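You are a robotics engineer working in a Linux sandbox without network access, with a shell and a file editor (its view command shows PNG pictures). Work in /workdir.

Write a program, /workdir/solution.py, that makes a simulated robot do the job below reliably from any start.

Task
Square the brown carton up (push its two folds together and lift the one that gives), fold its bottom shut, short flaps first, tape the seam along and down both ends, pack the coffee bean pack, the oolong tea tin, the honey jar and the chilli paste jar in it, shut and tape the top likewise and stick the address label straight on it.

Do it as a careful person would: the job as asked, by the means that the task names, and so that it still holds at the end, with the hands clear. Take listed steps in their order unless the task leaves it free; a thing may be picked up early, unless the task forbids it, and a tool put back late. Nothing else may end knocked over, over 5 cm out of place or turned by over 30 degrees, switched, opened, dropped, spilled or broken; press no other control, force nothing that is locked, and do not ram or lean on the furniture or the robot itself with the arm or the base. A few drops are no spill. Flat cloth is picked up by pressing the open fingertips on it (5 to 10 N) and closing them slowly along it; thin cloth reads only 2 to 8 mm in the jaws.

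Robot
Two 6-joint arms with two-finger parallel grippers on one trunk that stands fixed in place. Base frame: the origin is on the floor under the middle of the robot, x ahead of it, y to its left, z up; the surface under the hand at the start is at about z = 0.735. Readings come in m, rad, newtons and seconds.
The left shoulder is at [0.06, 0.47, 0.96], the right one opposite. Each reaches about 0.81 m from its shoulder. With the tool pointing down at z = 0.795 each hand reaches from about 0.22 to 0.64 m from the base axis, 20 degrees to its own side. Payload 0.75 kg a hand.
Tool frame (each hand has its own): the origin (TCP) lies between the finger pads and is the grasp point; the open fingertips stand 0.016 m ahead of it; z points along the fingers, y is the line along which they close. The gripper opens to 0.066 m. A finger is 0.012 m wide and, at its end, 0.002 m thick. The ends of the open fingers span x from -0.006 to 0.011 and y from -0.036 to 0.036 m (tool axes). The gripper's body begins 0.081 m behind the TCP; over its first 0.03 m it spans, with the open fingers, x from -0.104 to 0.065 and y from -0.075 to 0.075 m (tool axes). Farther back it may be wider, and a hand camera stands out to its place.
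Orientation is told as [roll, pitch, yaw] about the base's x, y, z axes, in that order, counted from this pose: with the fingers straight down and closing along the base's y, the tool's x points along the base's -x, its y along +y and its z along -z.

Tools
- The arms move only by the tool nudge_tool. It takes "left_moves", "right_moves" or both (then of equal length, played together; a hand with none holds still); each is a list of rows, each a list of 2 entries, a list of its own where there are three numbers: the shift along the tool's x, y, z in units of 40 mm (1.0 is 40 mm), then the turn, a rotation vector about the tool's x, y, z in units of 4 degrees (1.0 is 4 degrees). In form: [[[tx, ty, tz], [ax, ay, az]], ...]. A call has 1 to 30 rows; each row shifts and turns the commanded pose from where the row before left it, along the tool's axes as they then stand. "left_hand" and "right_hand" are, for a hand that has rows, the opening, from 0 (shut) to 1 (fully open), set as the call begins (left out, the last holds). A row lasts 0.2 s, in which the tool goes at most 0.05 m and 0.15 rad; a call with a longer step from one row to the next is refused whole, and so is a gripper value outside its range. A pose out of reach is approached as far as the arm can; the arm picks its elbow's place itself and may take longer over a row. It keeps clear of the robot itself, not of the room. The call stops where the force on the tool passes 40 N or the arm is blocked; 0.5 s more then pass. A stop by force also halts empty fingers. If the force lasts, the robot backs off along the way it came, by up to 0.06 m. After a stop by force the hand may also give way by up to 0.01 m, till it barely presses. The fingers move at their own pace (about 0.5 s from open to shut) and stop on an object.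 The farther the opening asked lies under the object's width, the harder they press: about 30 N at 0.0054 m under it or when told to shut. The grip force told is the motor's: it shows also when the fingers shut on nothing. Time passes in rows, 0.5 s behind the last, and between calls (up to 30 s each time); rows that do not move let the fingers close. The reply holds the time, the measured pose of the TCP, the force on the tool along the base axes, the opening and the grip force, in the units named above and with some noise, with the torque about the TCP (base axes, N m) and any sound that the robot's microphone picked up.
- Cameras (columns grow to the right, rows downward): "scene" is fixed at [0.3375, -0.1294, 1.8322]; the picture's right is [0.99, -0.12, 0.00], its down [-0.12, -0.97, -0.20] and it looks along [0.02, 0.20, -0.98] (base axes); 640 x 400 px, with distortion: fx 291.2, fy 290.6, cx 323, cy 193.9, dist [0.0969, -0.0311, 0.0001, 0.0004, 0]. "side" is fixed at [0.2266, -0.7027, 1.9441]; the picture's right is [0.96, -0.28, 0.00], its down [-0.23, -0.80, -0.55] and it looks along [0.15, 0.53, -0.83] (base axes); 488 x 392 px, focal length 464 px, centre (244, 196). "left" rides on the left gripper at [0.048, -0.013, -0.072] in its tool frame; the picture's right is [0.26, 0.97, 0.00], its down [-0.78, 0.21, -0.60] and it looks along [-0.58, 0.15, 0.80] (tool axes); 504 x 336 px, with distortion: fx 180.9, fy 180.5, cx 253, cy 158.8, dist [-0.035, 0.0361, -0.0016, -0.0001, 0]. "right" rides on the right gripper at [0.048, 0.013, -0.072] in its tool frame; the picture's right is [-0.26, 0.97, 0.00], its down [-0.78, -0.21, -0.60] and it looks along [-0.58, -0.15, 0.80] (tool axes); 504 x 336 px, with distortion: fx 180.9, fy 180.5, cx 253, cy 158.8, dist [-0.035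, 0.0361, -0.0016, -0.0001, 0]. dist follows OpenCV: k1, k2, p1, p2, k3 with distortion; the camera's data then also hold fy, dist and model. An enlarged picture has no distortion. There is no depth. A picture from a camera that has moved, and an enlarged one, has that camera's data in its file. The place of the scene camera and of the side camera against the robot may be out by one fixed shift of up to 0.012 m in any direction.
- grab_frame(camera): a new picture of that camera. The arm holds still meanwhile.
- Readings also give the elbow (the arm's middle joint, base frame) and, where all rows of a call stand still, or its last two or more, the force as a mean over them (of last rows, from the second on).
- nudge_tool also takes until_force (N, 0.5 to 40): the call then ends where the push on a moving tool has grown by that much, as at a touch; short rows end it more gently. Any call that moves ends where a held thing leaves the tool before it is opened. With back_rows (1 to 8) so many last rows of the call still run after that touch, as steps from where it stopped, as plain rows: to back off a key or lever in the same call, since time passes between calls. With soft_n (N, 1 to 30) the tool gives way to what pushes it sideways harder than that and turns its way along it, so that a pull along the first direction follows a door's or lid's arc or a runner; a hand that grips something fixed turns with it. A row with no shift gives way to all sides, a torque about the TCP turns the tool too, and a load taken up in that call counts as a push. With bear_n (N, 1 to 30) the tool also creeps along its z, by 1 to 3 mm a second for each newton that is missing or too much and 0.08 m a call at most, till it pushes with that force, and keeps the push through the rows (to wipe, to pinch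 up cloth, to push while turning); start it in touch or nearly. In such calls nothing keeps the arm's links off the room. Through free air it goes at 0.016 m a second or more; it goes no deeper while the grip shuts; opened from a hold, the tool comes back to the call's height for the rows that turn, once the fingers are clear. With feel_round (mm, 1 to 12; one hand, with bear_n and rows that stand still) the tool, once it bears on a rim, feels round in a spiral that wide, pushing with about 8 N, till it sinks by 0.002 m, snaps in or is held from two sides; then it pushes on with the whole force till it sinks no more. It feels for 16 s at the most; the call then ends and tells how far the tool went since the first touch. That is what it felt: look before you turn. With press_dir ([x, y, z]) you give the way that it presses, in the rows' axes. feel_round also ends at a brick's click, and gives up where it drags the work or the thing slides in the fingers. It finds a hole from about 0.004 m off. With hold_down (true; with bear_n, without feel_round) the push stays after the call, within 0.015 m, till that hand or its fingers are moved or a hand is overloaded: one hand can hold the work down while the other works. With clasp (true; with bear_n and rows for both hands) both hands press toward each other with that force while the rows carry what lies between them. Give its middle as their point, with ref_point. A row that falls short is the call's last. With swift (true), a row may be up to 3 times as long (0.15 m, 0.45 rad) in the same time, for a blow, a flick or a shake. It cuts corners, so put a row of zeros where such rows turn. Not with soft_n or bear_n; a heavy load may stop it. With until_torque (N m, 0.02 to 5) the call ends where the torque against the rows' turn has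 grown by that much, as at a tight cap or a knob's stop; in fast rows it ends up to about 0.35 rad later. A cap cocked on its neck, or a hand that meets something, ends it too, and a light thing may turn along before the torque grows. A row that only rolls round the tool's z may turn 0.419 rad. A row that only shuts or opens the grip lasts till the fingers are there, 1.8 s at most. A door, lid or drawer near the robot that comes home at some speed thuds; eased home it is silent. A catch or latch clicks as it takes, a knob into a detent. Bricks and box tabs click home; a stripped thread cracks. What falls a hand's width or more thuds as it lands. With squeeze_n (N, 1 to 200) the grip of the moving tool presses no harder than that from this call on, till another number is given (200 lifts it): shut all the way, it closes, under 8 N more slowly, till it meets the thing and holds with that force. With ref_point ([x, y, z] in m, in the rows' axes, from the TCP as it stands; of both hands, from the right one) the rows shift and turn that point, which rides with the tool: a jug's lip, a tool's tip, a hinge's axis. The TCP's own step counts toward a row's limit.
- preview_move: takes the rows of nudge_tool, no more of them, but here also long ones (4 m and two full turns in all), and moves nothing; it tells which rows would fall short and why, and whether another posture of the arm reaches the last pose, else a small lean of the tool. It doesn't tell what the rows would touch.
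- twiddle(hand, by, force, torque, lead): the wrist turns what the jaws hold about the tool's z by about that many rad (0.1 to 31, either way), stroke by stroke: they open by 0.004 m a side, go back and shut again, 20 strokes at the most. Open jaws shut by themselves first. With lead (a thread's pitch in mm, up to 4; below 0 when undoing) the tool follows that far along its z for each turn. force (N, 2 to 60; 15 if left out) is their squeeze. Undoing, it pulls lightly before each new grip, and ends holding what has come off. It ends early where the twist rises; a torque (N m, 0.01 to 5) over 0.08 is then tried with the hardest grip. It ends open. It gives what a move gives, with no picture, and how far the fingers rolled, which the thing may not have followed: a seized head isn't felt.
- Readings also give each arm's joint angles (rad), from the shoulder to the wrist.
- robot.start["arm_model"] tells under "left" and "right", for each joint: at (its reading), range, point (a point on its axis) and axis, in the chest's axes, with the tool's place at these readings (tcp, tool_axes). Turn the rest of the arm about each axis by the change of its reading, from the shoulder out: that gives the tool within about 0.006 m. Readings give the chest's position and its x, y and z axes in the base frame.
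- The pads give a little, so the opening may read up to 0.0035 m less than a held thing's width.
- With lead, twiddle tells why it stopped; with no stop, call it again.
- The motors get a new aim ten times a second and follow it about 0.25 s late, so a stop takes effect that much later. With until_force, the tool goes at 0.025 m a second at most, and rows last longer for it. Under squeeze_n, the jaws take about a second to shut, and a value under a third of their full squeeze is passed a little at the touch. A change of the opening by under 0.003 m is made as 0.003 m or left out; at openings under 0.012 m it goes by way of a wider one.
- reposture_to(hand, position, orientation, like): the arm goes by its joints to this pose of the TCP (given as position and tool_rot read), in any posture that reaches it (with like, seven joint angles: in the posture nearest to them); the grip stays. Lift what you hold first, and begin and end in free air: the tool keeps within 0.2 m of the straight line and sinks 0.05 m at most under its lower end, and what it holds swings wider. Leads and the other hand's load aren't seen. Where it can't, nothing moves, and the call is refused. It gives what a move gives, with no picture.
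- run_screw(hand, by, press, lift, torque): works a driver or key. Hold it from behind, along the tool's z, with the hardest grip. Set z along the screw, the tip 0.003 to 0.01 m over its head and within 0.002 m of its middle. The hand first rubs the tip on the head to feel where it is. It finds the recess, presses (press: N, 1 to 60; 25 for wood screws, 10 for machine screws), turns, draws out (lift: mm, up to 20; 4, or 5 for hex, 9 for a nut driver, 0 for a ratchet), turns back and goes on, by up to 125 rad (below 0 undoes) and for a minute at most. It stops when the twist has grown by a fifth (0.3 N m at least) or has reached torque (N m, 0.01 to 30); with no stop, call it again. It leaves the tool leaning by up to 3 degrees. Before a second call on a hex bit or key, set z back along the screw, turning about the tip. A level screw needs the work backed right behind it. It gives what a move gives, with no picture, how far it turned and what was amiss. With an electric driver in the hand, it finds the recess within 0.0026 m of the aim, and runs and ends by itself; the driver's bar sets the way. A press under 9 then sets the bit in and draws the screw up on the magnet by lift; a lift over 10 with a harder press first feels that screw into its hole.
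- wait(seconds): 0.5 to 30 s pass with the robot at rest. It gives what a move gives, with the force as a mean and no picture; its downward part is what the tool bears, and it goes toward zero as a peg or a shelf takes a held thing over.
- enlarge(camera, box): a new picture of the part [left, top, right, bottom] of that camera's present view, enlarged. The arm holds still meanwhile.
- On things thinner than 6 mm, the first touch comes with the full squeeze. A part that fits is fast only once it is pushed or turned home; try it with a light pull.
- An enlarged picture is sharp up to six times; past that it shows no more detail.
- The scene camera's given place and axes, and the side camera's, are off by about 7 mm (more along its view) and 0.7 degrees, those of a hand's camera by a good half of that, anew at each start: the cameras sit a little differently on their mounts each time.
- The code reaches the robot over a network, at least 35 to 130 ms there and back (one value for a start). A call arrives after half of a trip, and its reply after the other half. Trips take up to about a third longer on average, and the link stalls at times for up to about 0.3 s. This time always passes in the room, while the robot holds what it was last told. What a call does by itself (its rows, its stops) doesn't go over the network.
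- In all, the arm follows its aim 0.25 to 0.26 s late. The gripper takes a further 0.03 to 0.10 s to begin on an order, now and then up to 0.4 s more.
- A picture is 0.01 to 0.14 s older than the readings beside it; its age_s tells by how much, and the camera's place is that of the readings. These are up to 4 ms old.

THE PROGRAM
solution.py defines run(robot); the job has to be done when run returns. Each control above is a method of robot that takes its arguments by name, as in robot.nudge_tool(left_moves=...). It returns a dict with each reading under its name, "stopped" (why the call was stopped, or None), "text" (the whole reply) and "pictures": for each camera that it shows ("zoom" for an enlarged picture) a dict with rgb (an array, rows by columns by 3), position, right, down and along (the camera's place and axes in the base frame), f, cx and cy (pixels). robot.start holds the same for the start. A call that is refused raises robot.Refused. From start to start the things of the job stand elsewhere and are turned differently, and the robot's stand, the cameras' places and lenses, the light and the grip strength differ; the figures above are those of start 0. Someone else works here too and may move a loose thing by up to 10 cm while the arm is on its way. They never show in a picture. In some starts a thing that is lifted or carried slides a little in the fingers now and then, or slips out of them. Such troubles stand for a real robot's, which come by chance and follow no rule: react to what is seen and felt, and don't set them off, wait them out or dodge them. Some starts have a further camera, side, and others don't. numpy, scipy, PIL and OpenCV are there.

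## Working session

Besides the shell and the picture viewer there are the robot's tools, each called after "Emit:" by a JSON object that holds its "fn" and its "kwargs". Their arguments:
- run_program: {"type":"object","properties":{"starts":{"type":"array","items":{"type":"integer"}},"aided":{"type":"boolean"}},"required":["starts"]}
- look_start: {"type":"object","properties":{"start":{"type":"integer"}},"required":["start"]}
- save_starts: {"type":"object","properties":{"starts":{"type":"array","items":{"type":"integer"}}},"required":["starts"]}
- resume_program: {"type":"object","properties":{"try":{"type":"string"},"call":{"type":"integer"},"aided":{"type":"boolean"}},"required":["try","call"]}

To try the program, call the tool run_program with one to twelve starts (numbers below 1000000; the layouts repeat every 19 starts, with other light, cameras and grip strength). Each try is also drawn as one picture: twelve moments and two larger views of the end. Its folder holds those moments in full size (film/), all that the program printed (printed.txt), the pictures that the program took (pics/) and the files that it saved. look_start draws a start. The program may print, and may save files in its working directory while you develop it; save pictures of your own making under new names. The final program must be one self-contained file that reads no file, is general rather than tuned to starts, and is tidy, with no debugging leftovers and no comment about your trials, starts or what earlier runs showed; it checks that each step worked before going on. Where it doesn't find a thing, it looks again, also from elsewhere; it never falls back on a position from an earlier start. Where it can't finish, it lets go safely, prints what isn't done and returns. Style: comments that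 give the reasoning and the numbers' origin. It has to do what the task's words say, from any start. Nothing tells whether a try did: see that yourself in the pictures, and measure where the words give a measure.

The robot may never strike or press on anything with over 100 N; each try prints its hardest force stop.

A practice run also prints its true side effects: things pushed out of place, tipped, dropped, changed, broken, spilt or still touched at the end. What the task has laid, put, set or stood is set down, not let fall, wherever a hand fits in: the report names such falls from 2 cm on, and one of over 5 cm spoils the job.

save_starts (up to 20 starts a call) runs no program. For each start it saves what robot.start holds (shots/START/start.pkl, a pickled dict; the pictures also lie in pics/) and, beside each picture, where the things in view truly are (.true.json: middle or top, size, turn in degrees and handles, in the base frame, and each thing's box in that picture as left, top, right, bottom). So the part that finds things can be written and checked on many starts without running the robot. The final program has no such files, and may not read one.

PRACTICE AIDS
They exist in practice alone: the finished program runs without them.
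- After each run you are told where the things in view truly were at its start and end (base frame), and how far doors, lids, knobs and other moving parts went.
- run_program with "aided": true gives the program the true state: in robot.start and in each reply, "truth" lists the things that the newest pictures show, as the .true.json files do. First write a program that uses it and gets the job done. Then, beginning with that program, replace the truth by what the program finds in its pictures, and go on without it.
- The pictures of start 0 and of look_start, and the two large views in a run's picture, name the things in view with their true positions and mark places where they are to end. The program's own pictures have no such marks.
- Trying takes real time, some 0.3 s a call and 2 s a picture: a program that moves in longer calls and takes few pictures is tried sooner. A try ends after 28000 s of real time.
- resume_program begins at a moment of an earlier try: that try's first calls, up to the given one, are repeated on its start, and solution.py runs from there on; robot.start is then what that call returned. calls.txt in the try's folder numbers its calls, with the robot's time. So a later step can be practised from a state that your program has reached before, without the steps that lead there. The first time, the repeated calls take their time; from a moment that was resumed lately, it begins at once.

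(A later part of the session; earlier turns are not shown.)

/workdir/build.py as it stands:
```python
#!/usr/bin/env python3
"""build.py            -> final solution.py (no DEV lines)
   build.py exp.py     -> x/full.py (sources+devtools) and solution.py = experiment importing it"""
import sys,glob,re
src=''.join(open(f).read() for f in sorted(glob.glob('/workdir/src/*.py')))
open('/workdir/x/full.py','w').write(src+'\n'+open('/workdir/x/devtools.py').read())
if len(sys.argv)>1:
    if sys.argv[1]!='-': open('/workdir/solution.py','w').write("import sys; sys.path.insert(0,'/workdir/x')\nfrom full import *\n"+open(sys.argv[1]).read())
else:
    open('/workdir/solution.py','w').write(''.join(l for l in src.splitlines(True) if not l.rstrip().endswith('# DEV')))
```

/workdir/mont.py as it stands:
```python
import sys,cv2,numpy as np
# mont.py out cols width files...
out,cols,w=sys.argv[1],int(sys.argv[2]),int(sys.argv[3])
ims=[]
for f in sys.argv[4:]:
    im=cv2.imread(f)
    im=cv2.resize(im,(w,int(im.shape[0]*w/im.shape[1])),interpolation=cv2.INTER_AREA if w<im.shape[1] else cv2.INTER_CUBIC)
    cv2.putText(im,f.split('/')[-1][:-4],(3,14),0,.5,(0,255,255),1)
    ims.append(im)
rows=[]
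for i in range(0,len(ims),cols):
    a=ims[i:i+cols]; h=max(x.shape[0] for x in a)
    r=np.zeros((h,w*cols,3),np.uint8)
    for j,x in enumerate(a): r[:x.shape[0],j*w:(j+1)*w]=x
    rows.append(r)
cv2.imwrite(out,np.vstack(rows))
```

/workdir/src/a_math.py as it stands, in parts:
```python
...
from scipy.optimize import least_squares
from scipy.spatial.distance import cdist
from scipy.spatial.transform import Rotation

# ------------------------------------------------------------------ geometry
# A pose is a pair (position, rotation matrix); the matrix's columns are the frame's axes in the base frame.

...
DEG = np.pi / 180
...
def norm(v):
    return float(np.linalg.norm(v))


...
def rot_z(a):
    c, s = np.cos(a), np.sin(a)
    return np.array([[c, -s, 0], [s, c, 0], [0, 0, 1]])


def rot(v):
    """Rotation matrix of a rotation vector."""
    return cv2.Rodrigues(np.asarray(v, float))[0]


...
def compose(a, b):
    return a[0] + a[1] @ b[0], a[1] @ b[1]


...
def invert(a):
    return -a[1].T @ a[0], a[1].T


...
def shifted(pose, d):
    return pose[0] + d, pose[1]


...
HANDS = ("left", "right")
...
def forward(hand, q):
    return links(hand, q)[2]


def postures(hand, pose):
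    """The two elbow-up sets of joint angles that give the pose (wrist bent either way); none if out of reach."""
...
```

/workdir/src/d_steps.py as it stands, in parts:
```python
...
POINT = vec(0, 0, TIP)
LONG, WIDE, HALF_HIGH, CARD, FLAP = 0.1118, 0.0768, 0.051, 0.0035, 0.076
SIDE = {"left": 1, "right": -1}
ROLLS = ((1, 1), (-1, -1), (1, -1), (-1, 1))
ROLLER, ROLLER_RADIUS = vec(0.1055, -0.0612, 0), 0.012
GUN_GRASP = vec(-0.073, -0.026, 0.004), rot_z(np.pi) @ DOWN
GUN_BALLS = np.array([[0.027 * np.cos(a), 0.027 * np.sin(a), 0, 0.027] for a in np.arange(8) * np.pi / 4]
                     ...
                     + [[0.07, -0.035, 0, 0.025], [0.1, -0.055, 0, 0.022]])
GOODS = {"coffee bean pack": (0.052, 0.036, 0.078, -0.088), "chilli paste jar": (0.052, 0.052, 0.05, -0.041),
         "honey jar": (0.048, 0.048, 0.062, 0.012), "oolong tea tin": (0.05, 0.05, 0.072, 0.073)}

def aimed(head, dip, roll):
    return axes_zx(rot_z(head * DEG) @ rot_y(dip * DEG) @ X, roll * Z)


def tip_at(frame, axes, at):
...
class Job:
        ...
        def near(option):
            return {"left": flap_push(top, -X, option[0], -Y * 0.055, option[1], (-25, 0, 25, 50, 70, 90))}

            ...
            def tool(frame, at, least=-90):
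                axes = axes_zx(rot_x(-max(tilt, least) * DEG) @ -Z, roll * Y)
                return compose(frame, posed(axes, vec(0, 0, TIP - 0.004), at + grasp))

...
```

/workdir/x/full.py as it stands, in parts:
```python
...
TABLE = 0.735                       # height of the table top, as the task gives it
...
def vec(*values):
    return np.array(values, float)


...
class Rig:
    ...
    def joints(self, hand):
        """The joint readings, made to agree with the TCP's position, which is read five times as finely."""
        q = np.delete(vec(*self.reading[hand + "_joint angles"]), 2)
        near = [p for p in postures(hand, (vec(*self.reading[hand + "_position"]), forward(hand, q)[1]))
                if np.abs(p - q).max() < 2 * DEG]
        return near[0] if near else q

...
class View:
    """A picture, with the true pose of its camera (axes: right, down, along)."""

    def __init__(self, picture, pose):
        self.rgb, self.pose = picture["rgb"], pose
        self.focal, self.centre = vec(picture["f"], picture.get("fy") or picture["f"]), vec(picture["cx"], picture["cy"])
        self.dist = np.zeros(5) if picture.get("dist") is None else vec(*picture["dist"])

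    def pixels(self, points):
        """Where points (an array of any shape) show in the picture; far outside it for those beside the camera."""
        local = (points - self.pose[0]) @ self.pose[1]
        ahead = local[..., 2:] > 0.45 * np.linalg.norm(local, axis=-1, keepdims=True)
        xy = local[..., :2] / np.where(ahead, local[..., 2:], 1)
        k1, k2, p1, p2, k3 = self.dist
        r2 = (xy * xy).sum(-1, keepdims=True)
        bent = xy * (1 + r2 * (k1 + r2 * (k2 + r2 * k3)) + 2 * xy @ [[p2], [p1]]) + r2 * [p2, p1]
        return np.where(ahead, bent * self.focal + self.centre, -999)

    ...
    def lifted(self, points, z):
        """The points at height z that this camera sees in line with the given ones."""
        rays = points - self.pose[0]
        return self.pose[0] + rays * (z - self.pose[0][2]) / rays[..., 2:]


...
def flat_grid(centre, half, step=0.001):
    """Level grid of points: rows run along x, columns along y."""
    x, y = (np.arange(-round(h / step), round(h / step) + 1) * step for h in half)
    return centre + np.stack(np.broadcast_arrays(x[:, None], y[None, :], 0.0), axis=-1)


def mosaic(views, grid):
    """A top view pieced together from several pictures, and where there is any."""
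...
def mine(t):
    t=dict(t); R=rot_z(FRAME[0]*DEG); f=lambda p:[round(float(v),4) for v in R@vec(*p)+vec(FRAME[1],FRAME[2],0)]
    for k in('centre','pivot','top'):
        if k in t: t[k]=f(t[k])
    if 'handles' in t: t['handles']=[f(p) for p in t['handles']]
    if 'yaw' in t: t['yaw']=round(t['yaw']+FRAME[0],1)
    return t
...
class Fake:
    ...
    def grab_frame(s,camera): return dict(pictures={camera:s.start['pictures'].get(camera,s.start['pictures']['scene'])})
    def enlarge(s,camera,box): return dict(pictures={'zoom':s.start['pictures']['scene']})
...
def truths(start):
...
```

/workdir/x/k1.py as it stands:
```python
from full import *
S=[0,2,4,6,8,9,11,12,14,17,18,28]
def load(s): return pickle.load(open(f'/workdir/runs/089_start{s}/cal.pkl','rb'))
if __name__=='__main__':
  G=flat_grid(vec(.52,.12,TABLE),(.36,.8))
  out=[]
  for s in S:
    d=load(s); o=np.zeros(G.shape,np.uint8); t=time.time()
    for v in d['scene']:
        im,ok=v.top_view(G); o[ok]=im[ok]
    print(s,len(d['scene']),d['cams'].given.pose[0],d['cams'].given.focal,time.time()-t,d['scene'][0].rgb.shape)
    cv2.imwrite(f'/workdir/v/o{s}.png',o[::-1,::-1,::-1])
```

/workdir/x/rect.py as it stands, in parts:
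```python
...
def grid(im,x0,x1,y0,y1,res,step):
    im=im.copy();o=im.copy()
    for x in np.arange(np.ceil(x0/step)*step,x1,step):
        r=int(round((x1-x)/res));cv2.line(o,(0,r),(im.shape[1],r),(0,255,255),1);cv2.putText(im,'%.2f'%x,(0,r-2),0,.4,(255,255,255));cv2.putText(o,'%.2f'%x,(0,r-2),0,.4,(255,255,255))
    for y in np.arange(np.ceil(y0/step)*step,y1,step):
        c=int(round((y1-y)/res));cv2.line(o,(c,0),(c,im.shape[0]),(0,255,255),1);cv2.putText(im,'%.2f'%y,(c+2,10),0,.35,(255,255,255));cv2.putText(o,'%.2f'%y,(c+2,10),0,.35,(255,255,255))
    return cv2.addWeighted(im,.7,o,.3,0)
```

```bash
cd /workdir/x && cat > k6.py <<'E'
from k1 import *
def col(d,p,r=.008):
    G=flat_grid(vec(*p),(r,r)); im,ok=mosaic(d['scene'],G); f=np.log(im[ok].astype(float)+8); m=np.median(f,0); return np.array([m[0]-m[1],m[1]-m[2],m[1]])
for s in S:
    d=load(s); T={**truths(s),**{t['name']:t for t in d['truth']}}; d['cams'].scene_error*=0
    G=flat_grid(vec(.48,.1,TABLE),(.17,.5),.003); im,ok=mosaic(d['scene'],G); f=np.log(im[ok].astype(float)+8); a=f[:,0]-f[:,1]; b=f[:,1]-f[:,2]
    sel=(a>.12)&(a<.45)&(b>.15)&(b<.45); w=np.array([np.percentile(a[sel],65),np.median(b[sel]),np.median(f[sel,1])])
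    c=T['brown carton']; o=f'{s:2d} wood {np.round(w,2)} '
    top=lambda n:[*T[n]['centre'][:2],T[n]['centre'][2]+T[n]['size'][2]/2]
    L=vec(*T['address label']['centre'])
    for n,p in dict(kraft=vec(*c['centre'])+vec(0,-.08,.005),chil=top('chilli paste jar'),hon=top('honey jar'),tin=top('oolong tea tin'),cof=top('coffee bean pack'),lab=L,feed=L+vec(.075,0,0)).items():
        o+=f'{n} '+' '.join(f'{v:.2f}' for v in col(d,p)-w)+' | '
    print(o)
E
python3 k6.py; cd ..; python3 - <<'E'
import cv2,numpy as np
ims=[cv2.imread(f'/workdir/v/o{s}.png') for s in (0,9,12,4)]
def crop(i,x,y): return cv2.resize(ims[i][y:y+300,x:x+300],None,fx=1.6,fy=1.6)
cv2.imwrite('/workdir/v/m.png',np.vstack([np.hstack([crop(0,320,310),crop(1,430,210),crop(2,230,240),crop(3,430,350)]),np.hstack([crop(0,1080,220),crop(1,1160,160),crop(2,960,200),crop(3,1110,280)])]))
E
```

```text
 0 wood [0.25 0.28 5.09] kraft -0.10 -0.01 0.06 | chil 0.72 -0.22 -0.80 | hon -0.23 -0.26 -1.14 | tin -0.07 0.24 0.20 | cof -0.06 0.00 0.03 | lab -0.25 -0.28 0.48 | feed -0.31 -0.37 -0.51 | 
 2 wood [0.24 0.32 4.92] kraft -0.11 -0.03 0.07 | chil 0.71 -0.27 -0.83 | hon -0.16 0.04 -0.95 | tin -0.08 0.12 0.12 | cof -0.02 0.10 0.23 | lab -0.27 -0.32 0.57 | feed -0.32 -0.39 -0.45 | 
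 4 wood [0.28 0.3  4.79] kraft -0.10 -0.02 0.08 | chil 0.59 -0.28 -0.48 | hon -0.23 -0.24 -0.92 | tin -0.05 0.19 -0.18 | cof 0.01 0.18 -0.05 | lab -0.28 -0.32 0.67 | feed -0.33 -0.38 -0.41 | 
 6 wood [0.27 0.36 5.06] kraft -0.09 -0.01 0.08 | chil 0.69 -0.25 -0.69 | hon -0.21 -0.26 -1.06 | tin -0.06 0.24 0.13 | cof 0.01 0.19 0.04 | lab -0.24 -0.32 0.48 | feed -0.32 -0.39 -0.45 | 
 8 wood [0.25 0.3  4.99] kraft -0.10 -0.03 0.05 | chil 0.62 -0.27 -0.60 | hon -0.23 -0.30 -1.12 | tin -0.08 0.21 0.19 | cof -0.01 0.18 -0.01 | lab -0.27 -0.31 0.56 | feed -0.03 -0.02 -0.06 | 
 9 wood [0.24 0.29 4.92] kraft -0.11 -0.02 0.14 | chil 0.72 -0.23 -0.73 | hon -0.24 -0.26 -0.93 | tin -0.05 0.26 -0.04 | cof -0.03 0.14 0.06 | lab -0.27 -0.30 0.60 | feed -0.27 -0.30 0.61 | 
11 wood [0.24 0.3  5.03] kraft -0.10 -0.02 0.04 | chil 0.71 -0.23 -0.75 | hon -0.24 -0.24 -0.99 | tin -0.01 0.25 -0.29 | cof -0.03 0.15 0.00 | lab -0.24 -0.30 0.51 | feed -0.05 0.00 0.01 | 
12 wood [0.3  0.33 5.29] kraft -0.12 -0.00 0.10 | chil 0.38 -0.14 -0.77 | hon -0.19 0.03 -1.09 | tin 0.06 0.24 -0.72 | cof 0.06 0.24 -0.19 | lab -0.28 -0.32 0.16 | feed -0.30 -0.33 0.28 | 
14 wood [0.27 0.32 5.08] kraft -0.10 -0.03 0.05 | chil 0.37 -0.05 -0.85 | hon -0.05 0.06 -0.52 | tin 0.02 0.10 -0.42 | cof -0.05 0.13 -0.13 | lab -0.27 -0.32 0.49 | feed 0.00 0.05 0.01 | 
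17 wood [0.28 0.28 5.01] kraft -0.09 -0.02 0.06 | chil 0.75 -0.23 -0.78 | hon -0.24 -0.28 -0.97 | tin -0.05 0.25 -0.10 | cof -0.01 0.16 -0.03 | lab -0.27 -0.27 0.53 | feed -0.32 -0.37 -0.43 | 
18 wood [0.26 0.35 4.99] kraft -0.09 -0.01 0.05 | chil -0.02 -0.09 -0.42 | hon 0.05 0.03 -0.25 | tin -0.05 -0.02 -0.39 | cof 0.01 0.05 -0.06 | lab -0.26 -0.31 0.55 | feed 0.00 0.03 -0.09 | 
28 wood [0.24 0.3  4.88] kraft -0.12 -0.03 0.17 | chil 0.56 -0.26 -0.46 | hon -0.27 -0.28 -0.90 | tin -0.16 0.15 0.57 | cof -0.08 0.02 0.20 | lab -0.28 -0.31 0.62 | feed -0.35 -0.38 -0.39 | 
```

View /workdir/v/m.png

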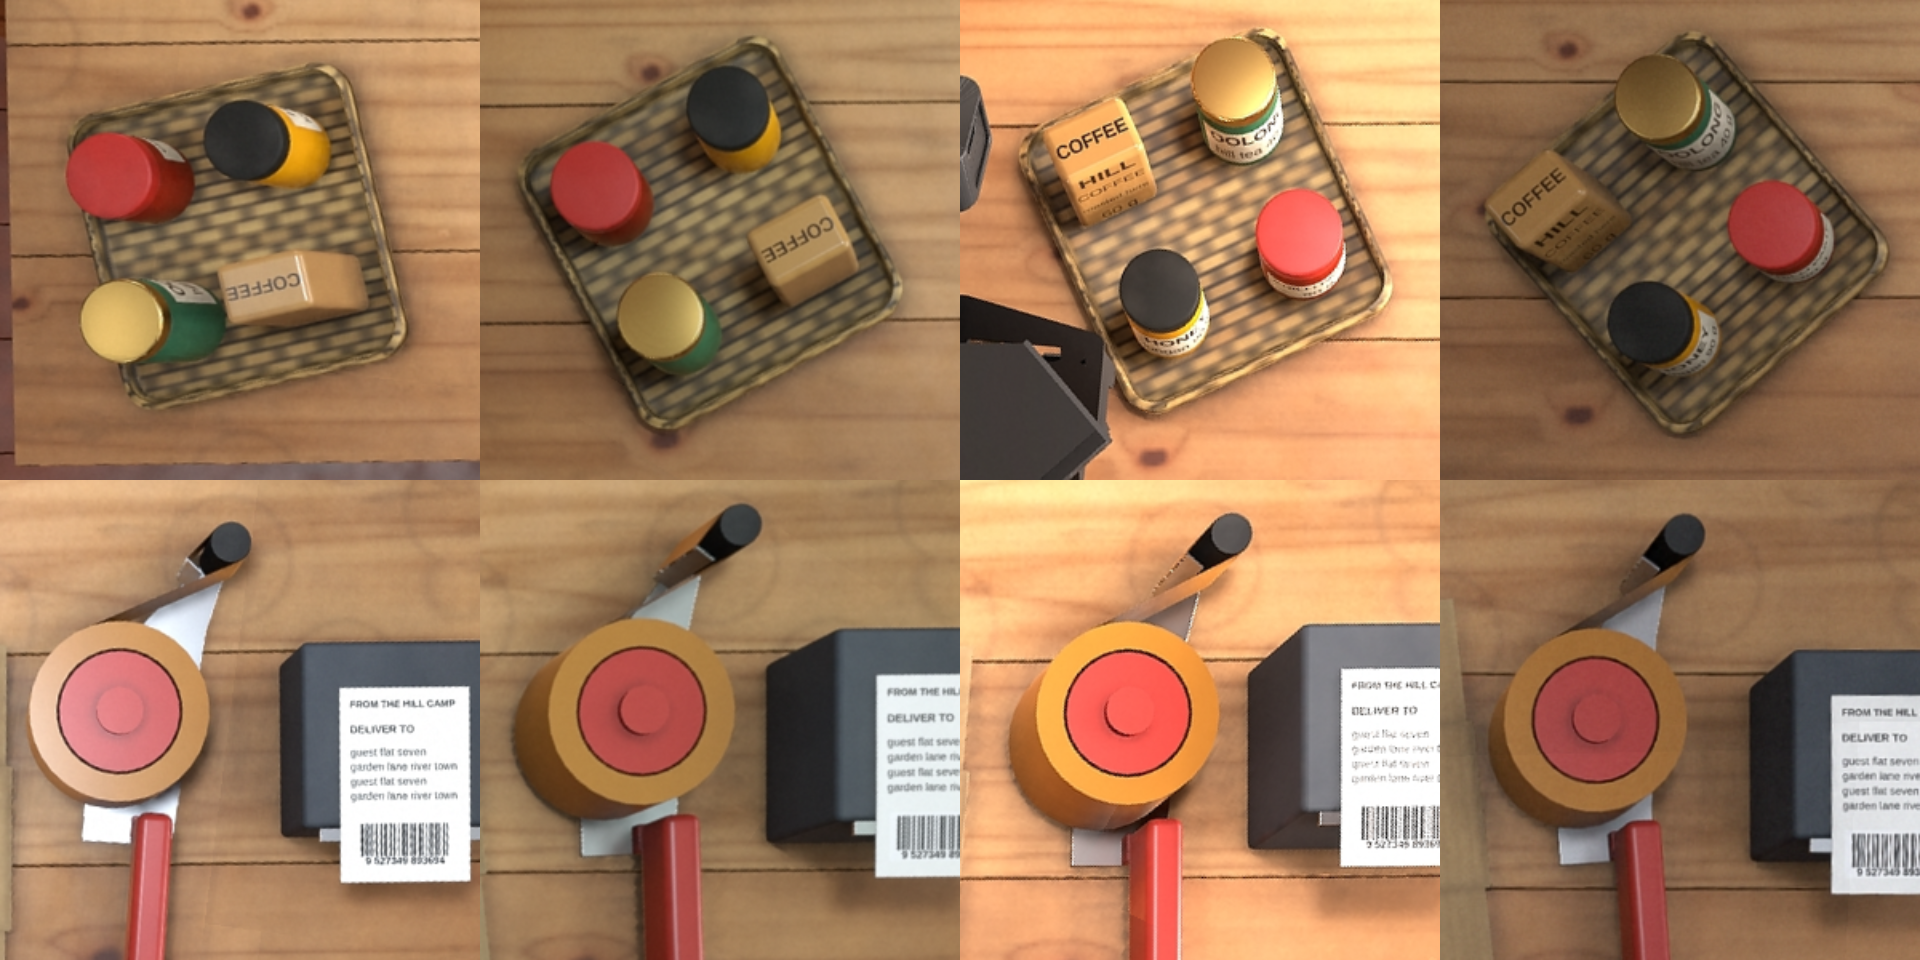

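```bash
cd /workdir && cat > src/c1_view.py <<'E'


# ------------------------------------------------------------------ pictures

class View:
    """A picture, with the true pose of its camera (axes: right, down, along)."""

    def __init__(self, picture, pose):
        self.rgb, self.pose = picture["rgb"], pose
        self.focal, self.centre = vec(picture["f"], picture.get("fy") or picture["f"]), vec(picture["cx"], picture["cy"])
        self.dist = np.zeros(5) if picture.get("dist") is None else vec(*picture["dist"])

    def pixels(self, points):
        """Where points (an array of any shape) show in the picture; far outside it for those beside the camera."""
        local = (points - self.pose[0]) @ self.pose[1]
        ahead = local[..., 2:] > 0.45 * np.linalg.norm(local, axis=-1, keepdims=True)
        xy = local[..., :2] / np.where(ahead, local[..., 2:], 1)
        if self.dist.any():
            k1, k2, p1, p2, k3 = self.dist
            r2 = (xy * xy).sum(-1, keepdims=True)
            xy = xy * (1 + r2 * (k1 + r2 * (k2 + r2 * k3)) + 2 * xy @ [[p2], [p1]]) + r2 * [p2, p1]
        return np.where(ahead, xy * self.focal + self.centre, -999)

    def shows(self, pixels):
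        return ((pixels > 1) & (pixels < vec(*self.rgb.shape[1::-1]) - 2)).all(-1)

    def lifted(self, points, z):
        """The points at height z that this camera sees in line with the given ones."""
        rays = points - self.pose[0]
        return self.pose[0] + rays * (z - self.pose[0][2]) / rays[..., 2:]

    def cover(self, solids):
        """The mask of the pixels that convex solids (each an array of its corners) take up."""
        return hulls(self.rgb.shape[:2], [self.pixels(solid) for solid in solids])


class Plan:
    """A level plane as one or more pictures show it, at 1 mm a pixel. Rows run along x, columns along y."""

    def __init__(self, views, centre, half):
        x, y = (np.arange(-round(h * 1000), round(h * 1000) + 1) / 1000 for h in half)
        self.grid = centre + np.stack(np.broadcast_arrays(x[:, None], y[None, :], 0.0), axis=-1)
        self.rgb, self.shown = np.zeros(self.grid.shape, np.uint8), np.zeros(self.grid.shape[:2], bool)
        for view in views:
            at = view.pixels(self.grid).astype(np.float32)
            has = view.shows(at)
            self.rgb[has] = cv2.remap(view.rgb, at[..., 0], at[..., 1], cv2.INTER_LINEAR)[has]
            self.shown |= has
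        self.eye = views[0]

    def pixels(self, points):
        return (self.eye.lifted(points, self.grid[0, 0, 2]) - self.grid[0, 0])[..., 1::-1] * 1000

    def cover(self, solids):
        return hulls(self.shown.shape, [self.pixels(solid) for solid in solids])

    def find(self, evidence, pattern, reach, yaws=(0,)):
        """(score, pose) where the evidence fits best to a pattern: weights as a function of the thing's own (u, v)."""
        x, y = np.mgrid[-reach:reach + 1, -reach:reach + 1] / 1000
        best = -np.inf, None
        for yaw in np.array(yaws) * DEG:
            kernel = pattern(x * np.cos(yaw) + y * np.sin(yaw), y * np.cos(yaw) - x * np.sin(yaw)).astype(np.float32)
            score = cv2.filter2D(np.float32(evidence * self.shown), -1, kernel, borderType=cv2.BORDER_CONSTANT)
            if score.max() > best[0]:
                best = float(score.max()), (self.grid[np.unravel_index(score.argmax(), score.shape)], rot_z(yaw))
        return best


def camera_pose(picture):
    axes = np.c_[picture["right"], picture["down"], picture["along"]]
    return vec(*picture["position"]), Rotation.from_matrix(axes).as_matrix()


def as_pose(six):
    return six[:3], rot(six[3:6])


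def nudged(pose, change):
    """A pose that is shifted on the table by change[:2] and turned there by change[2]."""
    return pose[0] + vec(*change[:2], 0), rot_z(change[2]) @ pose[1]


def placed(pose, points):
    return pose[0] + points @ pose[1].T


def block(centre, half):
    """The corners of a box."""
    return centre + np.array(list(product((-1, 1), repeat=3))) * half


def circle(centre, radius, count=24):
    """Points on a level circle."""
    angles = np.arange(count) * 2 * np.pi / count
    return centre + radius * np.c_[np.cos(angles), np.sin(angles), 0 * angles]


def hulls(shape, outlines):
    mask = np.zeros(shape, np.uint8)
    for outline in outlines:
        cv2.fillConvexPoly(mask, cv2.convexHull(np.int32(np.round(outline * 16))), 1, shift=4)
    return mask


def blur(image, sigma):
    return cv2.GaussianBlur(np.float32(image), (0, 0), sigma)


def grown(mask, by):
    """A mask grown by that many pixels, or shrunk if the number is negative."""
    change = cv2.dilate if by > 0 else cv2.erode
    return change(np.uint8(mask), np.ones((2 * abs(by) + 1,) * 2, np.uint8)) > 0


def ramp(values, low, high):
    """-1 up to `low`, +1 from `high` on."""
    return np.clip((values - low) / (high - low) * 2 - 1, -1, 1)


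def tints(rgb, sigma=0.8):
    """Light, warmth (red over green) and yellowness (green over blue), as logs: shade changes only the first."""
    log = np.log(blur(rgb, sigma) + 8)
    return log[..., 1], log[..., 0] - log[..., 1], log[..., 1] - log[..., 2]


def against(inside, outside):
    """Weights that give the mean over one region less the mean over another."""
    return inside / inside.sum() - outside / outside.sum()


def disc_pattern(radius, rim=0.008):
    return lambda u, v: against(np.hypot(u, v) < radius, np.abs(np.hypot(u, v) - radius - rim / 2) < rim / 2)


def box_pattern(half_u, half_v, rim=0.012):
    def pattern(u, v):
        out = np.maximum(np.abs(u) - half_u, np.abs(v) - half_v)
        return against(out < 0, np.abs(out - rim / 2) < rim / 2)
    return pattern


def sampled(image, pixels):
    at = np.float32(pixels).reshape(1, -1, 2)
    return cv2.remap(image, at[..., 0], at[..., 1], cv2.INTER_LINEAR, borderMode=cv2.BORDER_REPLICATE)[0]


def search(score, spread, rounds=12, count=60):
    """The numbers, round zero within about `spread`, that score highest (cross-entropy method), and their score."""
    draws = np.random.default_rng(0)
    mean, root = np.zeros(len(spread)), np.diag(spread)
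    best = score(mean), mean
    for _ in range(rounds):
        tried = np.r_[[mean], mean + draws.standard_normal((count, len(spread))) @ root.T]
        scores = np.array([score(numbers) for numbers in tried])
        elite = tried[np.argsort(-scores)[:count // 5]]
        best = max(best, (scores.max(), elite[0]), key=lambda pair: pair[0])
        moved = elite - mean
        root = np.linalg.cholesky(0.75 * moved.T @ moved / len(elite) + 0.15 * root @ root.T)
        mean = elite.mean(0)
    return best[1], float(best[0])


def total(evidence, mask):
    return cv2.mean(evidence, mask)[0] * cv2.countNonZero(mask)
E
cat > src/c2_cameras.py <<'E'


# ------------------------------------------------------------------- cameras

def grain(plan):
    """The wood's grain: a band pass on the log of the brightness takes out exposure, shadows and the cameras' blur."""
    level = np.log(plan.rgb[..., :2].mean(-1) + 10)
    return blur(level, 1.3) - blur(level, 6)


class Cameras:
    """Takes pictures, and finds the errors of the cameras' given places and of the arms' readings."""

    # Twelve postures that pin the joints' offsets down best (least expected error at the fingertips) among those that
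    # keep the hand 5 cm over the things and clear of the leaflet, with its camera on the table's top.
    POSTURES = np.array([
        (-0.1, 0.3, 1.8, 0.5, 1.5, -1.1), (0.7, 0.8, 0.7, -0.1, 1.7, -2.3), (1.2, 0.1, 2.3, -1.2, 1.3, 0.0),
        (0.6, 0.1, 2.1, 0.8, 0.5, 0.1), (0.4, 0.0, 2.2, 2.3, -0.7, -0.3), (1.0, 0.8, 1.1, 2.2, -1.5, 2.7),
        (0.8, 0.3, 2.1, 1.8, -1.4, 1.4), (0.0, -0.1, 2.4, -2.0, -0.6, -0.5), (0.8, 0.9, 0.8, -2.3, -0.9, -1.0),
        (0.9, 0.8, 1.1, -1.9, -0.5, -1.0), (0.5, 0.6, 1.2, 0.1, 1.6, 2.7), (-0.1, 0.5, 1.6, 0.5, 1.8, 0.6)])

    def __init__(self, rig):
        self.rig = rig
        pictures = rig.robot.start["pictures"]
        self.given = View(pictures["scene"], camera_pose(pictures["scene"]))
        self.scene_error = np.zeros(6)      # shift and turn of the scene camera, in base axes
        self.mount_error = {hand: np.zeros(6) for hand in HANDS}
        self.mount = {hand: compose(invert(forward(hand, rig.joints(hand))), camera_pose(pictures[hand])) for hand in HANDS}

    def scene_pose(self, given):
        return given[0] + self.scene_error[:3], rot(self.scene_error[3:]) @ given[1]

    def hand_pose(self, hand, q):
        return compose(compose(self.rig.arms[hand].tool(q), self.mount[hand]), as_pose(self.mount_error[hand]))

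    def zoom(self, centre, radius):
        """An enlarged picture of the scene camera that shows this much round a point; None if that is out of view."""
        size = vec(*self.given.rgb.shape[1::-1])
        middle = self.given.pixels(centre)
        half = np.minimum(radius * self.given.focal[0] / norm(centre - self.given.pose[0]) / size[1], 0.5) * size
        if not self.given.shows(np.clip(size / 2, middle - half[1] / 2, middle + half[1] / 2)):
            return None
        middle = np.clip(middle, half, size - half)
        box = [int(round(v)) for v in (*(middle - half), *(middle + half))]
        picture = self.rig.robot.enlarge(camera="scene", box=box)["pictures"]["zoom"]
        return View(picture, self.scene_pose(camera_pose(picture)))

    def from_hand(self, hand):
        """A hand camera's picture, and the joint readings at which it was taken."""
        self.rig.reading = self.rig.robot.wait(seconds=0.5)        # the soft arm rings for that long after a move
        picture = self.rig.robot.grab_frame(camera=hand)["pictures"][hand]
        q = self.rig.joints(hand)
        read = postures(hand, compose(camera_pose(picture), invert(self.mount[hand])))
        q = next((p for p in read if np.abs(p - q).max() < 2 * DEG), q)
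        return View(picture, self.hand_pose(hand, q)), q

    def survey(self):
        """Enlarged pictures that cover the table, at about 1 mm a pixel."""
        views = [self.zoom(vec(x, y, TABLE), 0.19) for x in (0.36, 0.63) for y in (-0.42, -0.15, 0.12, 0.39, 0.66)]
        return [view for view in views if view]
E
cat > src/c3_eyes.py <<'E'


# -------------------------------------------------------------------- things

LONG, WIDE, HALF_HIGH, CARD, FLAP = 0.1118, 0.0768, 0.051, 0.0035, 0.076
FLAT = vec(0.1255, 0.1866, 0.004)
ROLLER, ROLLER_RADIUS = vec(0.1055, -0.0612, 0), 0.012
GUN_HALF = 0.029
HUB = circle(Z * GUN_HALF, 0.0365)
HANDLE = block(vec(-0.125, -0.026, 0), vec(0.065, 0.0095, 0.019))
LABEL, LABEL_HEIGHT = vec(0.057, 0.038, 0), 0.81
TRAY = vec(0.093, 0.093, 0.01)
TRAY_FLOOR = TABLE + 0.005
GOODS = {"coffee bean pack": (0.052, 0.036, 0.078, -0.088), "chilli paste jar": (0.052, 0.052, 0.05, -0.041),
         "honey jar": (0.048, 0.048, 0.062, 0.012), "oolong tea tin": (0.05, 0.05, 0.072, 0.073)}


class Colours:
    """Evidence (-1 to 1) for each material in a picture. The tints count from the table's wood, which takes out the
    camera's colour cast; the card is 0.10 less warm than the wood, white and grey 0.27 less warm and 0.3 less yellow."""

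    def __init__(self, rgb, wood):
        self.light, self.warm, self.yellow = (tint - own for tint, own in zip(tints(rgb), wood))
        self.clipped = rgb[..., 0] > 250
        self.grey = np.minimum(ramp(-self.warm, 0.1, 0.2), ramp(-self.yellow, 0.1, 0.22))
        self.red = ramp(self.warm - self.yellow, 0.25, 0.75)
        self.white = np.minimum(self.grey, ramp(blur(rgb.min(-1), 0.8) / min(np.exp(wood[0] + 0.5), 255), 0.6, 0.9))
        self.black = np.minimum(self.grey, ramp(-self.light, 0.3, 0.7))
        card = np.minimum(ramp(-self.warm, 0.01, 0.09), ramp(-np.abs(self.yellow), -0.16, -0.08))
        self.card = np.float32(np.where((self.grey > 0) | self.clipped & (card > -0.5), 0, card))


def wood_tints(plan):
    light, warm, yellow = (tint[plan.shown] for tint in tints(plan.rgb))
    brown = (np.abs(warm - 0.28) < 0.17) & (np.abs(yellow - 0.3) < 0.15)
    return np.median(light[brown]), np.percentile(warm[brown], 65), np.median(yellow[brown])


def outline_step(plan, outline, outward, width=0.0015):
    """A score for shifts and turns of an outline: the mean step in colour across it."""
    log = np.log(blur(plan.rgb, 0.8) + 8)

    def score(pose):
        outer, inner = (sampled(log, plan.pixels(placed(pose, outline + outward * side))) for side in (width, -width))
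        return np.sqrt(np.linalg.norm(outer - inner, axis=1)).mean()
    return score


def find_flat(views, wood, near, reach):
    plan = Plan(views, vec(*near[:2], TABLE + FLAT[2]), reach)
    card = Colours(plan.rgb, wood).card
    _, pose = plan.find(card, box_pattern(*FLAT[:2], 0.02), 245, range(-42, 43, 6))
    solid = block(0, FLAT)
    change, score = search(lambda c: total(card, plan.cover([placed(nudged(pose, c), solid)])), (0.006, 0.006, 0.05))
    return score / (4e6 * FLAT[0] * FLAT[1]), nudged(pose, change)


def find_gun(views, wood, near, reach):
    plan = Plan(views, vec(*near[:2], TABLE + 2 * GUN_HALF), reach)
    seen = Colours(plan.rgb, wood)
    _, (at, _) = plan.find(seen.red, disc_pattern(0.037, 0.014), 52)
    roller = np.r_[circle(ROLLER + Z * GUN_HALF, ROLLER_RADIUS), circle(ROLLER - Z * GUN_HALF, ROLLER_RADIUS)]

    def score(pose):
        return total(seen.red, plan.cover([placed(pose, HUB), placed(pose, HANDLE)])) + total(seen.black, plan.cover([placed(pose, roller)]))

    pose = max(((at - Z * GUN_HALF, rot_z(yaw * DEG)) for yaw in range(-180, 180, 4)), key=score)
    change, best = search(lambda c: score(nudged(pose, c)), (0.002, 0.002, 0.04), 8, 40)
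    return best / 7500, nudged(pose, change)


def find_label(views, wood, near, reach, height=LABEL_HEIGHT):
    plan = Plan(views, vec(*near[:2], height), reach)
    white = cv2.morphologyEx(Colours(plan.rgb, wood).white, cv2.MORPH_CLOSE, np.ones((9, 9), np.uint8))
    score, pose = plan.find(white, box_pattern(*LABEL[:2]), 85, range(-90, 90, 10))
    change, _ = search(lambda c: total(white, plan.cover([placed(nudged(pose, c), block(0, LABEL))])), (0.002, 0.002, 0.08), 8, 40)
    return score / 2, nudged(pose, change)


def find_good(views, wood, near, reach, name):
    width, length, height = GOODS[name][:3]
    plan = Plan(views, vec(*near[:2], TRAY_FLOOR + height), reach)
    seen = Colours(plan.rgb, wood)
    if width == length:
        gold = np.minimum(ramp(seen.yellow, 0.06, 0.18), ramp(-seen.warm, -0.05, 0.01))
        lid = {"chilli paste jar": seen.red, "honey jar": seen.black, "oolong tea tin": gold}[name]
        score, pose = plan.find(lid, disc_pattern(width / 2), 36)
        ring = circle(0, 1, 72)
        step = outline_step(plan, ring * width / 2, ring)
        change, _ = search(lambda c: step(nudged(pose, (*c, 0))), (0.004, 0.004), 6, 80)
        pose = nudged(pose, (*change, 0))
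    else:
        ink = cv2.morphologyEx(seen.light, cv2.MORPH_BLACKHAT, np.ones((7, 7), np.uint8))
        plain = np.minimum(ramp(-ink, -0.2, 0), ramp(-np.abs(seen.warm) - 0.4 * np.abs(seen.yellow - 0.1), -0.25, -0.1))

        def word(u, v):
            line = (np.abs(u) < 0.0215) & (np.abs(v) < 0.0045)
            return 1.6 * against((np.abs(u) < 0.023) & (np.abs(np.abs(v) - 0.0105) < 0.005), line) + 0.6 * line / line.sum()

        score, pose = plan.find(plain, word, 32, range(0, 180, 3))
    return score / 2, shifted(pose, -Z * height)
E
python3 - <<'E'
s=open('/workdir/src/a_math.py').read()
s=s.replace("import cv2\n","from itertools import product\n\nimport cv2\n",1).replace("from scipy.spatial.distance import cdist\n","")
open('/workdir/src/a_math.py','w').write(s)
s=open('/workdir/src/d_steps.py').read()
s=s.replace("LONG, WIDE, HALF_HIGH, CARD, FLAP = 0.1118, 0.0768, 0.051, 0.0035, 0.076\n","").replace("ROLLER, ROLLER_RADIUS = vec(0.1055, -0.0612, 0), 0.012\n","")
i=s.index("GOODS = {"); j=s.index("\n\n\ndef aimed"); s=s[:i].rstrip('\n')+s[j:]
open('/workdir/src/d_steps.py','w').write(s)
E
./build.py - && cat > x/k7.py <<'E'
from k1 import *
def draw(plan,img,pts,c=(0,255,0)):
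    h=cv2.convexHull(np.int32(np.round(plan.pixels(pts)*16))); cv2.polylines(img,[h],True,c,1,cv2.LINE_AA,4)
for s in [int(a) for a in sys.argv[1:]] or S:
    d=load(s); V=d['scene']; t=time.time(); T={**truths(s),**{t['name']:mine(t) for t in d['truth']}}
    plan=Plan(V,vec(.52,.12,TABLE),(.36,.8)); wood=wood_tints(Plan(V,vec(.48,.1,TABLE),(.17,.5))); img=plan.rgb.copy(); R={}
    R['flat']=find_flat(V,wood,vec(.45,.1),(.3,.45)); draw(plan,img,placed(R['flat'][1],block(0,FLAT)))
    R['gun']=find_gun(V,wood,vec(.48,-.2),(.28,.3)); g=R['gun'][1]
    for p in (HUB,HANDLE,circle(ROLLER+Z*GUN_HALF,ROLLER_RADIUS)): draw(plan,img,placed(g,p))
    R['label']=find_label(V,wood,vec(.45,-.35),(.17,.25)); draw(plan,img,placed(R['label'][1],block(0,LABEL)))
    for n,(w,l,h,_) in GOODS.items():
        R[n]=find_good(V,wood,vec(.47,.45),(.22,.28),n); draw(plan,img,placed(R[n][1],circle(Z*h,w/2) if w==l else block(Z*h,vec(w/2,l/2,0))))
    print(s,round(time.time()-t,1),{n[:5]:round(r[0],2) for n,r in R.items()},flush=True)
    pickle.dump(R,open(f'/tmp/R{s}.pkl','wb'))
    cv2.imwrite(f'/tmp/d{s}.png',img[::-1,::-1,::-1][170:640,250:1480])
E
cd x && (python3 k7.py 0 2 4 6 8 9 > /tmp/a.txt & python3 k7.py 11 12 14 17 18 28 > /tmp/b.txt; wait; cat /tmp/a.txt /tmp/b.txt); cd ..; python3 mont.py v/m.png 2 1000 $(for s in 0 2 4 6 8 9 11 12 14 17 18 28; do echo /tmp/d$s.png; done)
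```

```text
0 5.5 {'flat': np.float64(0.96), 'gun': 0.39, 'label': 0.94, 'coffe': 0.83, 'chill': 0.73, 'honey': 0.88, 'oolon': 0.84}
2 5.9 {'flat': np.float64(1.01), 'gun': 0.79, 'label': 0.95, 'coffe': 0.89, 'chill': 0.69, 'honey': 0.94, 'oolon': 0.65}
4 5.5 {'flat': np.float64(0.98), 'gun': 0.81, 'label': 0.96, 'coffe': 0.95, 'chill': 0.84, 'honey': 0.93, 'oolon': 0.75}
6 5.7 {'flat': np.float64(0.88), 'gun': 0.68, 'label': 0.91, 'coffe': 1.01, 'chill': 0.73, 'honey': 0.93, 'oolon': 0.71}
8 5.6 {'flat': np.float64(0.96), 'gun': 0.77, 'label': 0.94, 'coffe': 0.96, 'chill': 0.78, 'honey': 0.93, 'oolon': 0.78}
9 5.5 {'flat': np.float64(1.02), 'gun': 0.84, 'label': 0.88, 'coffe': 0.93, 'chill': 0.78, 'honey': 0.91, 'oolon': 0.7}
11 5.6 {'flat': np.float64(0.99), 'gun': 0.83, 'label': 0.9, 'coffe': 0.95, 'chill': 0.86, 'honey': 0.87, 'oolon': 0.77}
12 5.7 {'flat': np.float64(0.1), 'gun': 0.74, 'label': 0.92, 'coffe': 1.01, 'chill': 0.78, 'honey': 0.89, 'oolon': 0.45}
14 5.6 {'flat': np.float64(0.95), 'gun': 0.71, 'label': 0.93, 'coffe': 0.9, 'chill': 0.76, 'honey': 0.83, 'oolon': 0.4}
17 5.9 {'flat': np.float64(0.97), 'gun': 0.82, 'label': 0.92, 'coffe': 0.99, 'chill': 0.8, 'honey': 0.9, 'oolon': 0.84}
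18 5.6 {'flat': np.float64(0.91), 'gun': 0.77, 'label': 0.92, 'coffe': 0.98, 'chill': 0.74, 'honey': 0.9, 'oolon': 0.76}
28 5.5 {'flat': np.float64(0.99), 'gun': 0.69, 'label': 0.96, 'coffe': 0.9, 'chill': 0.75, 'honey': 0.91, 'oolon': 0.75}
```

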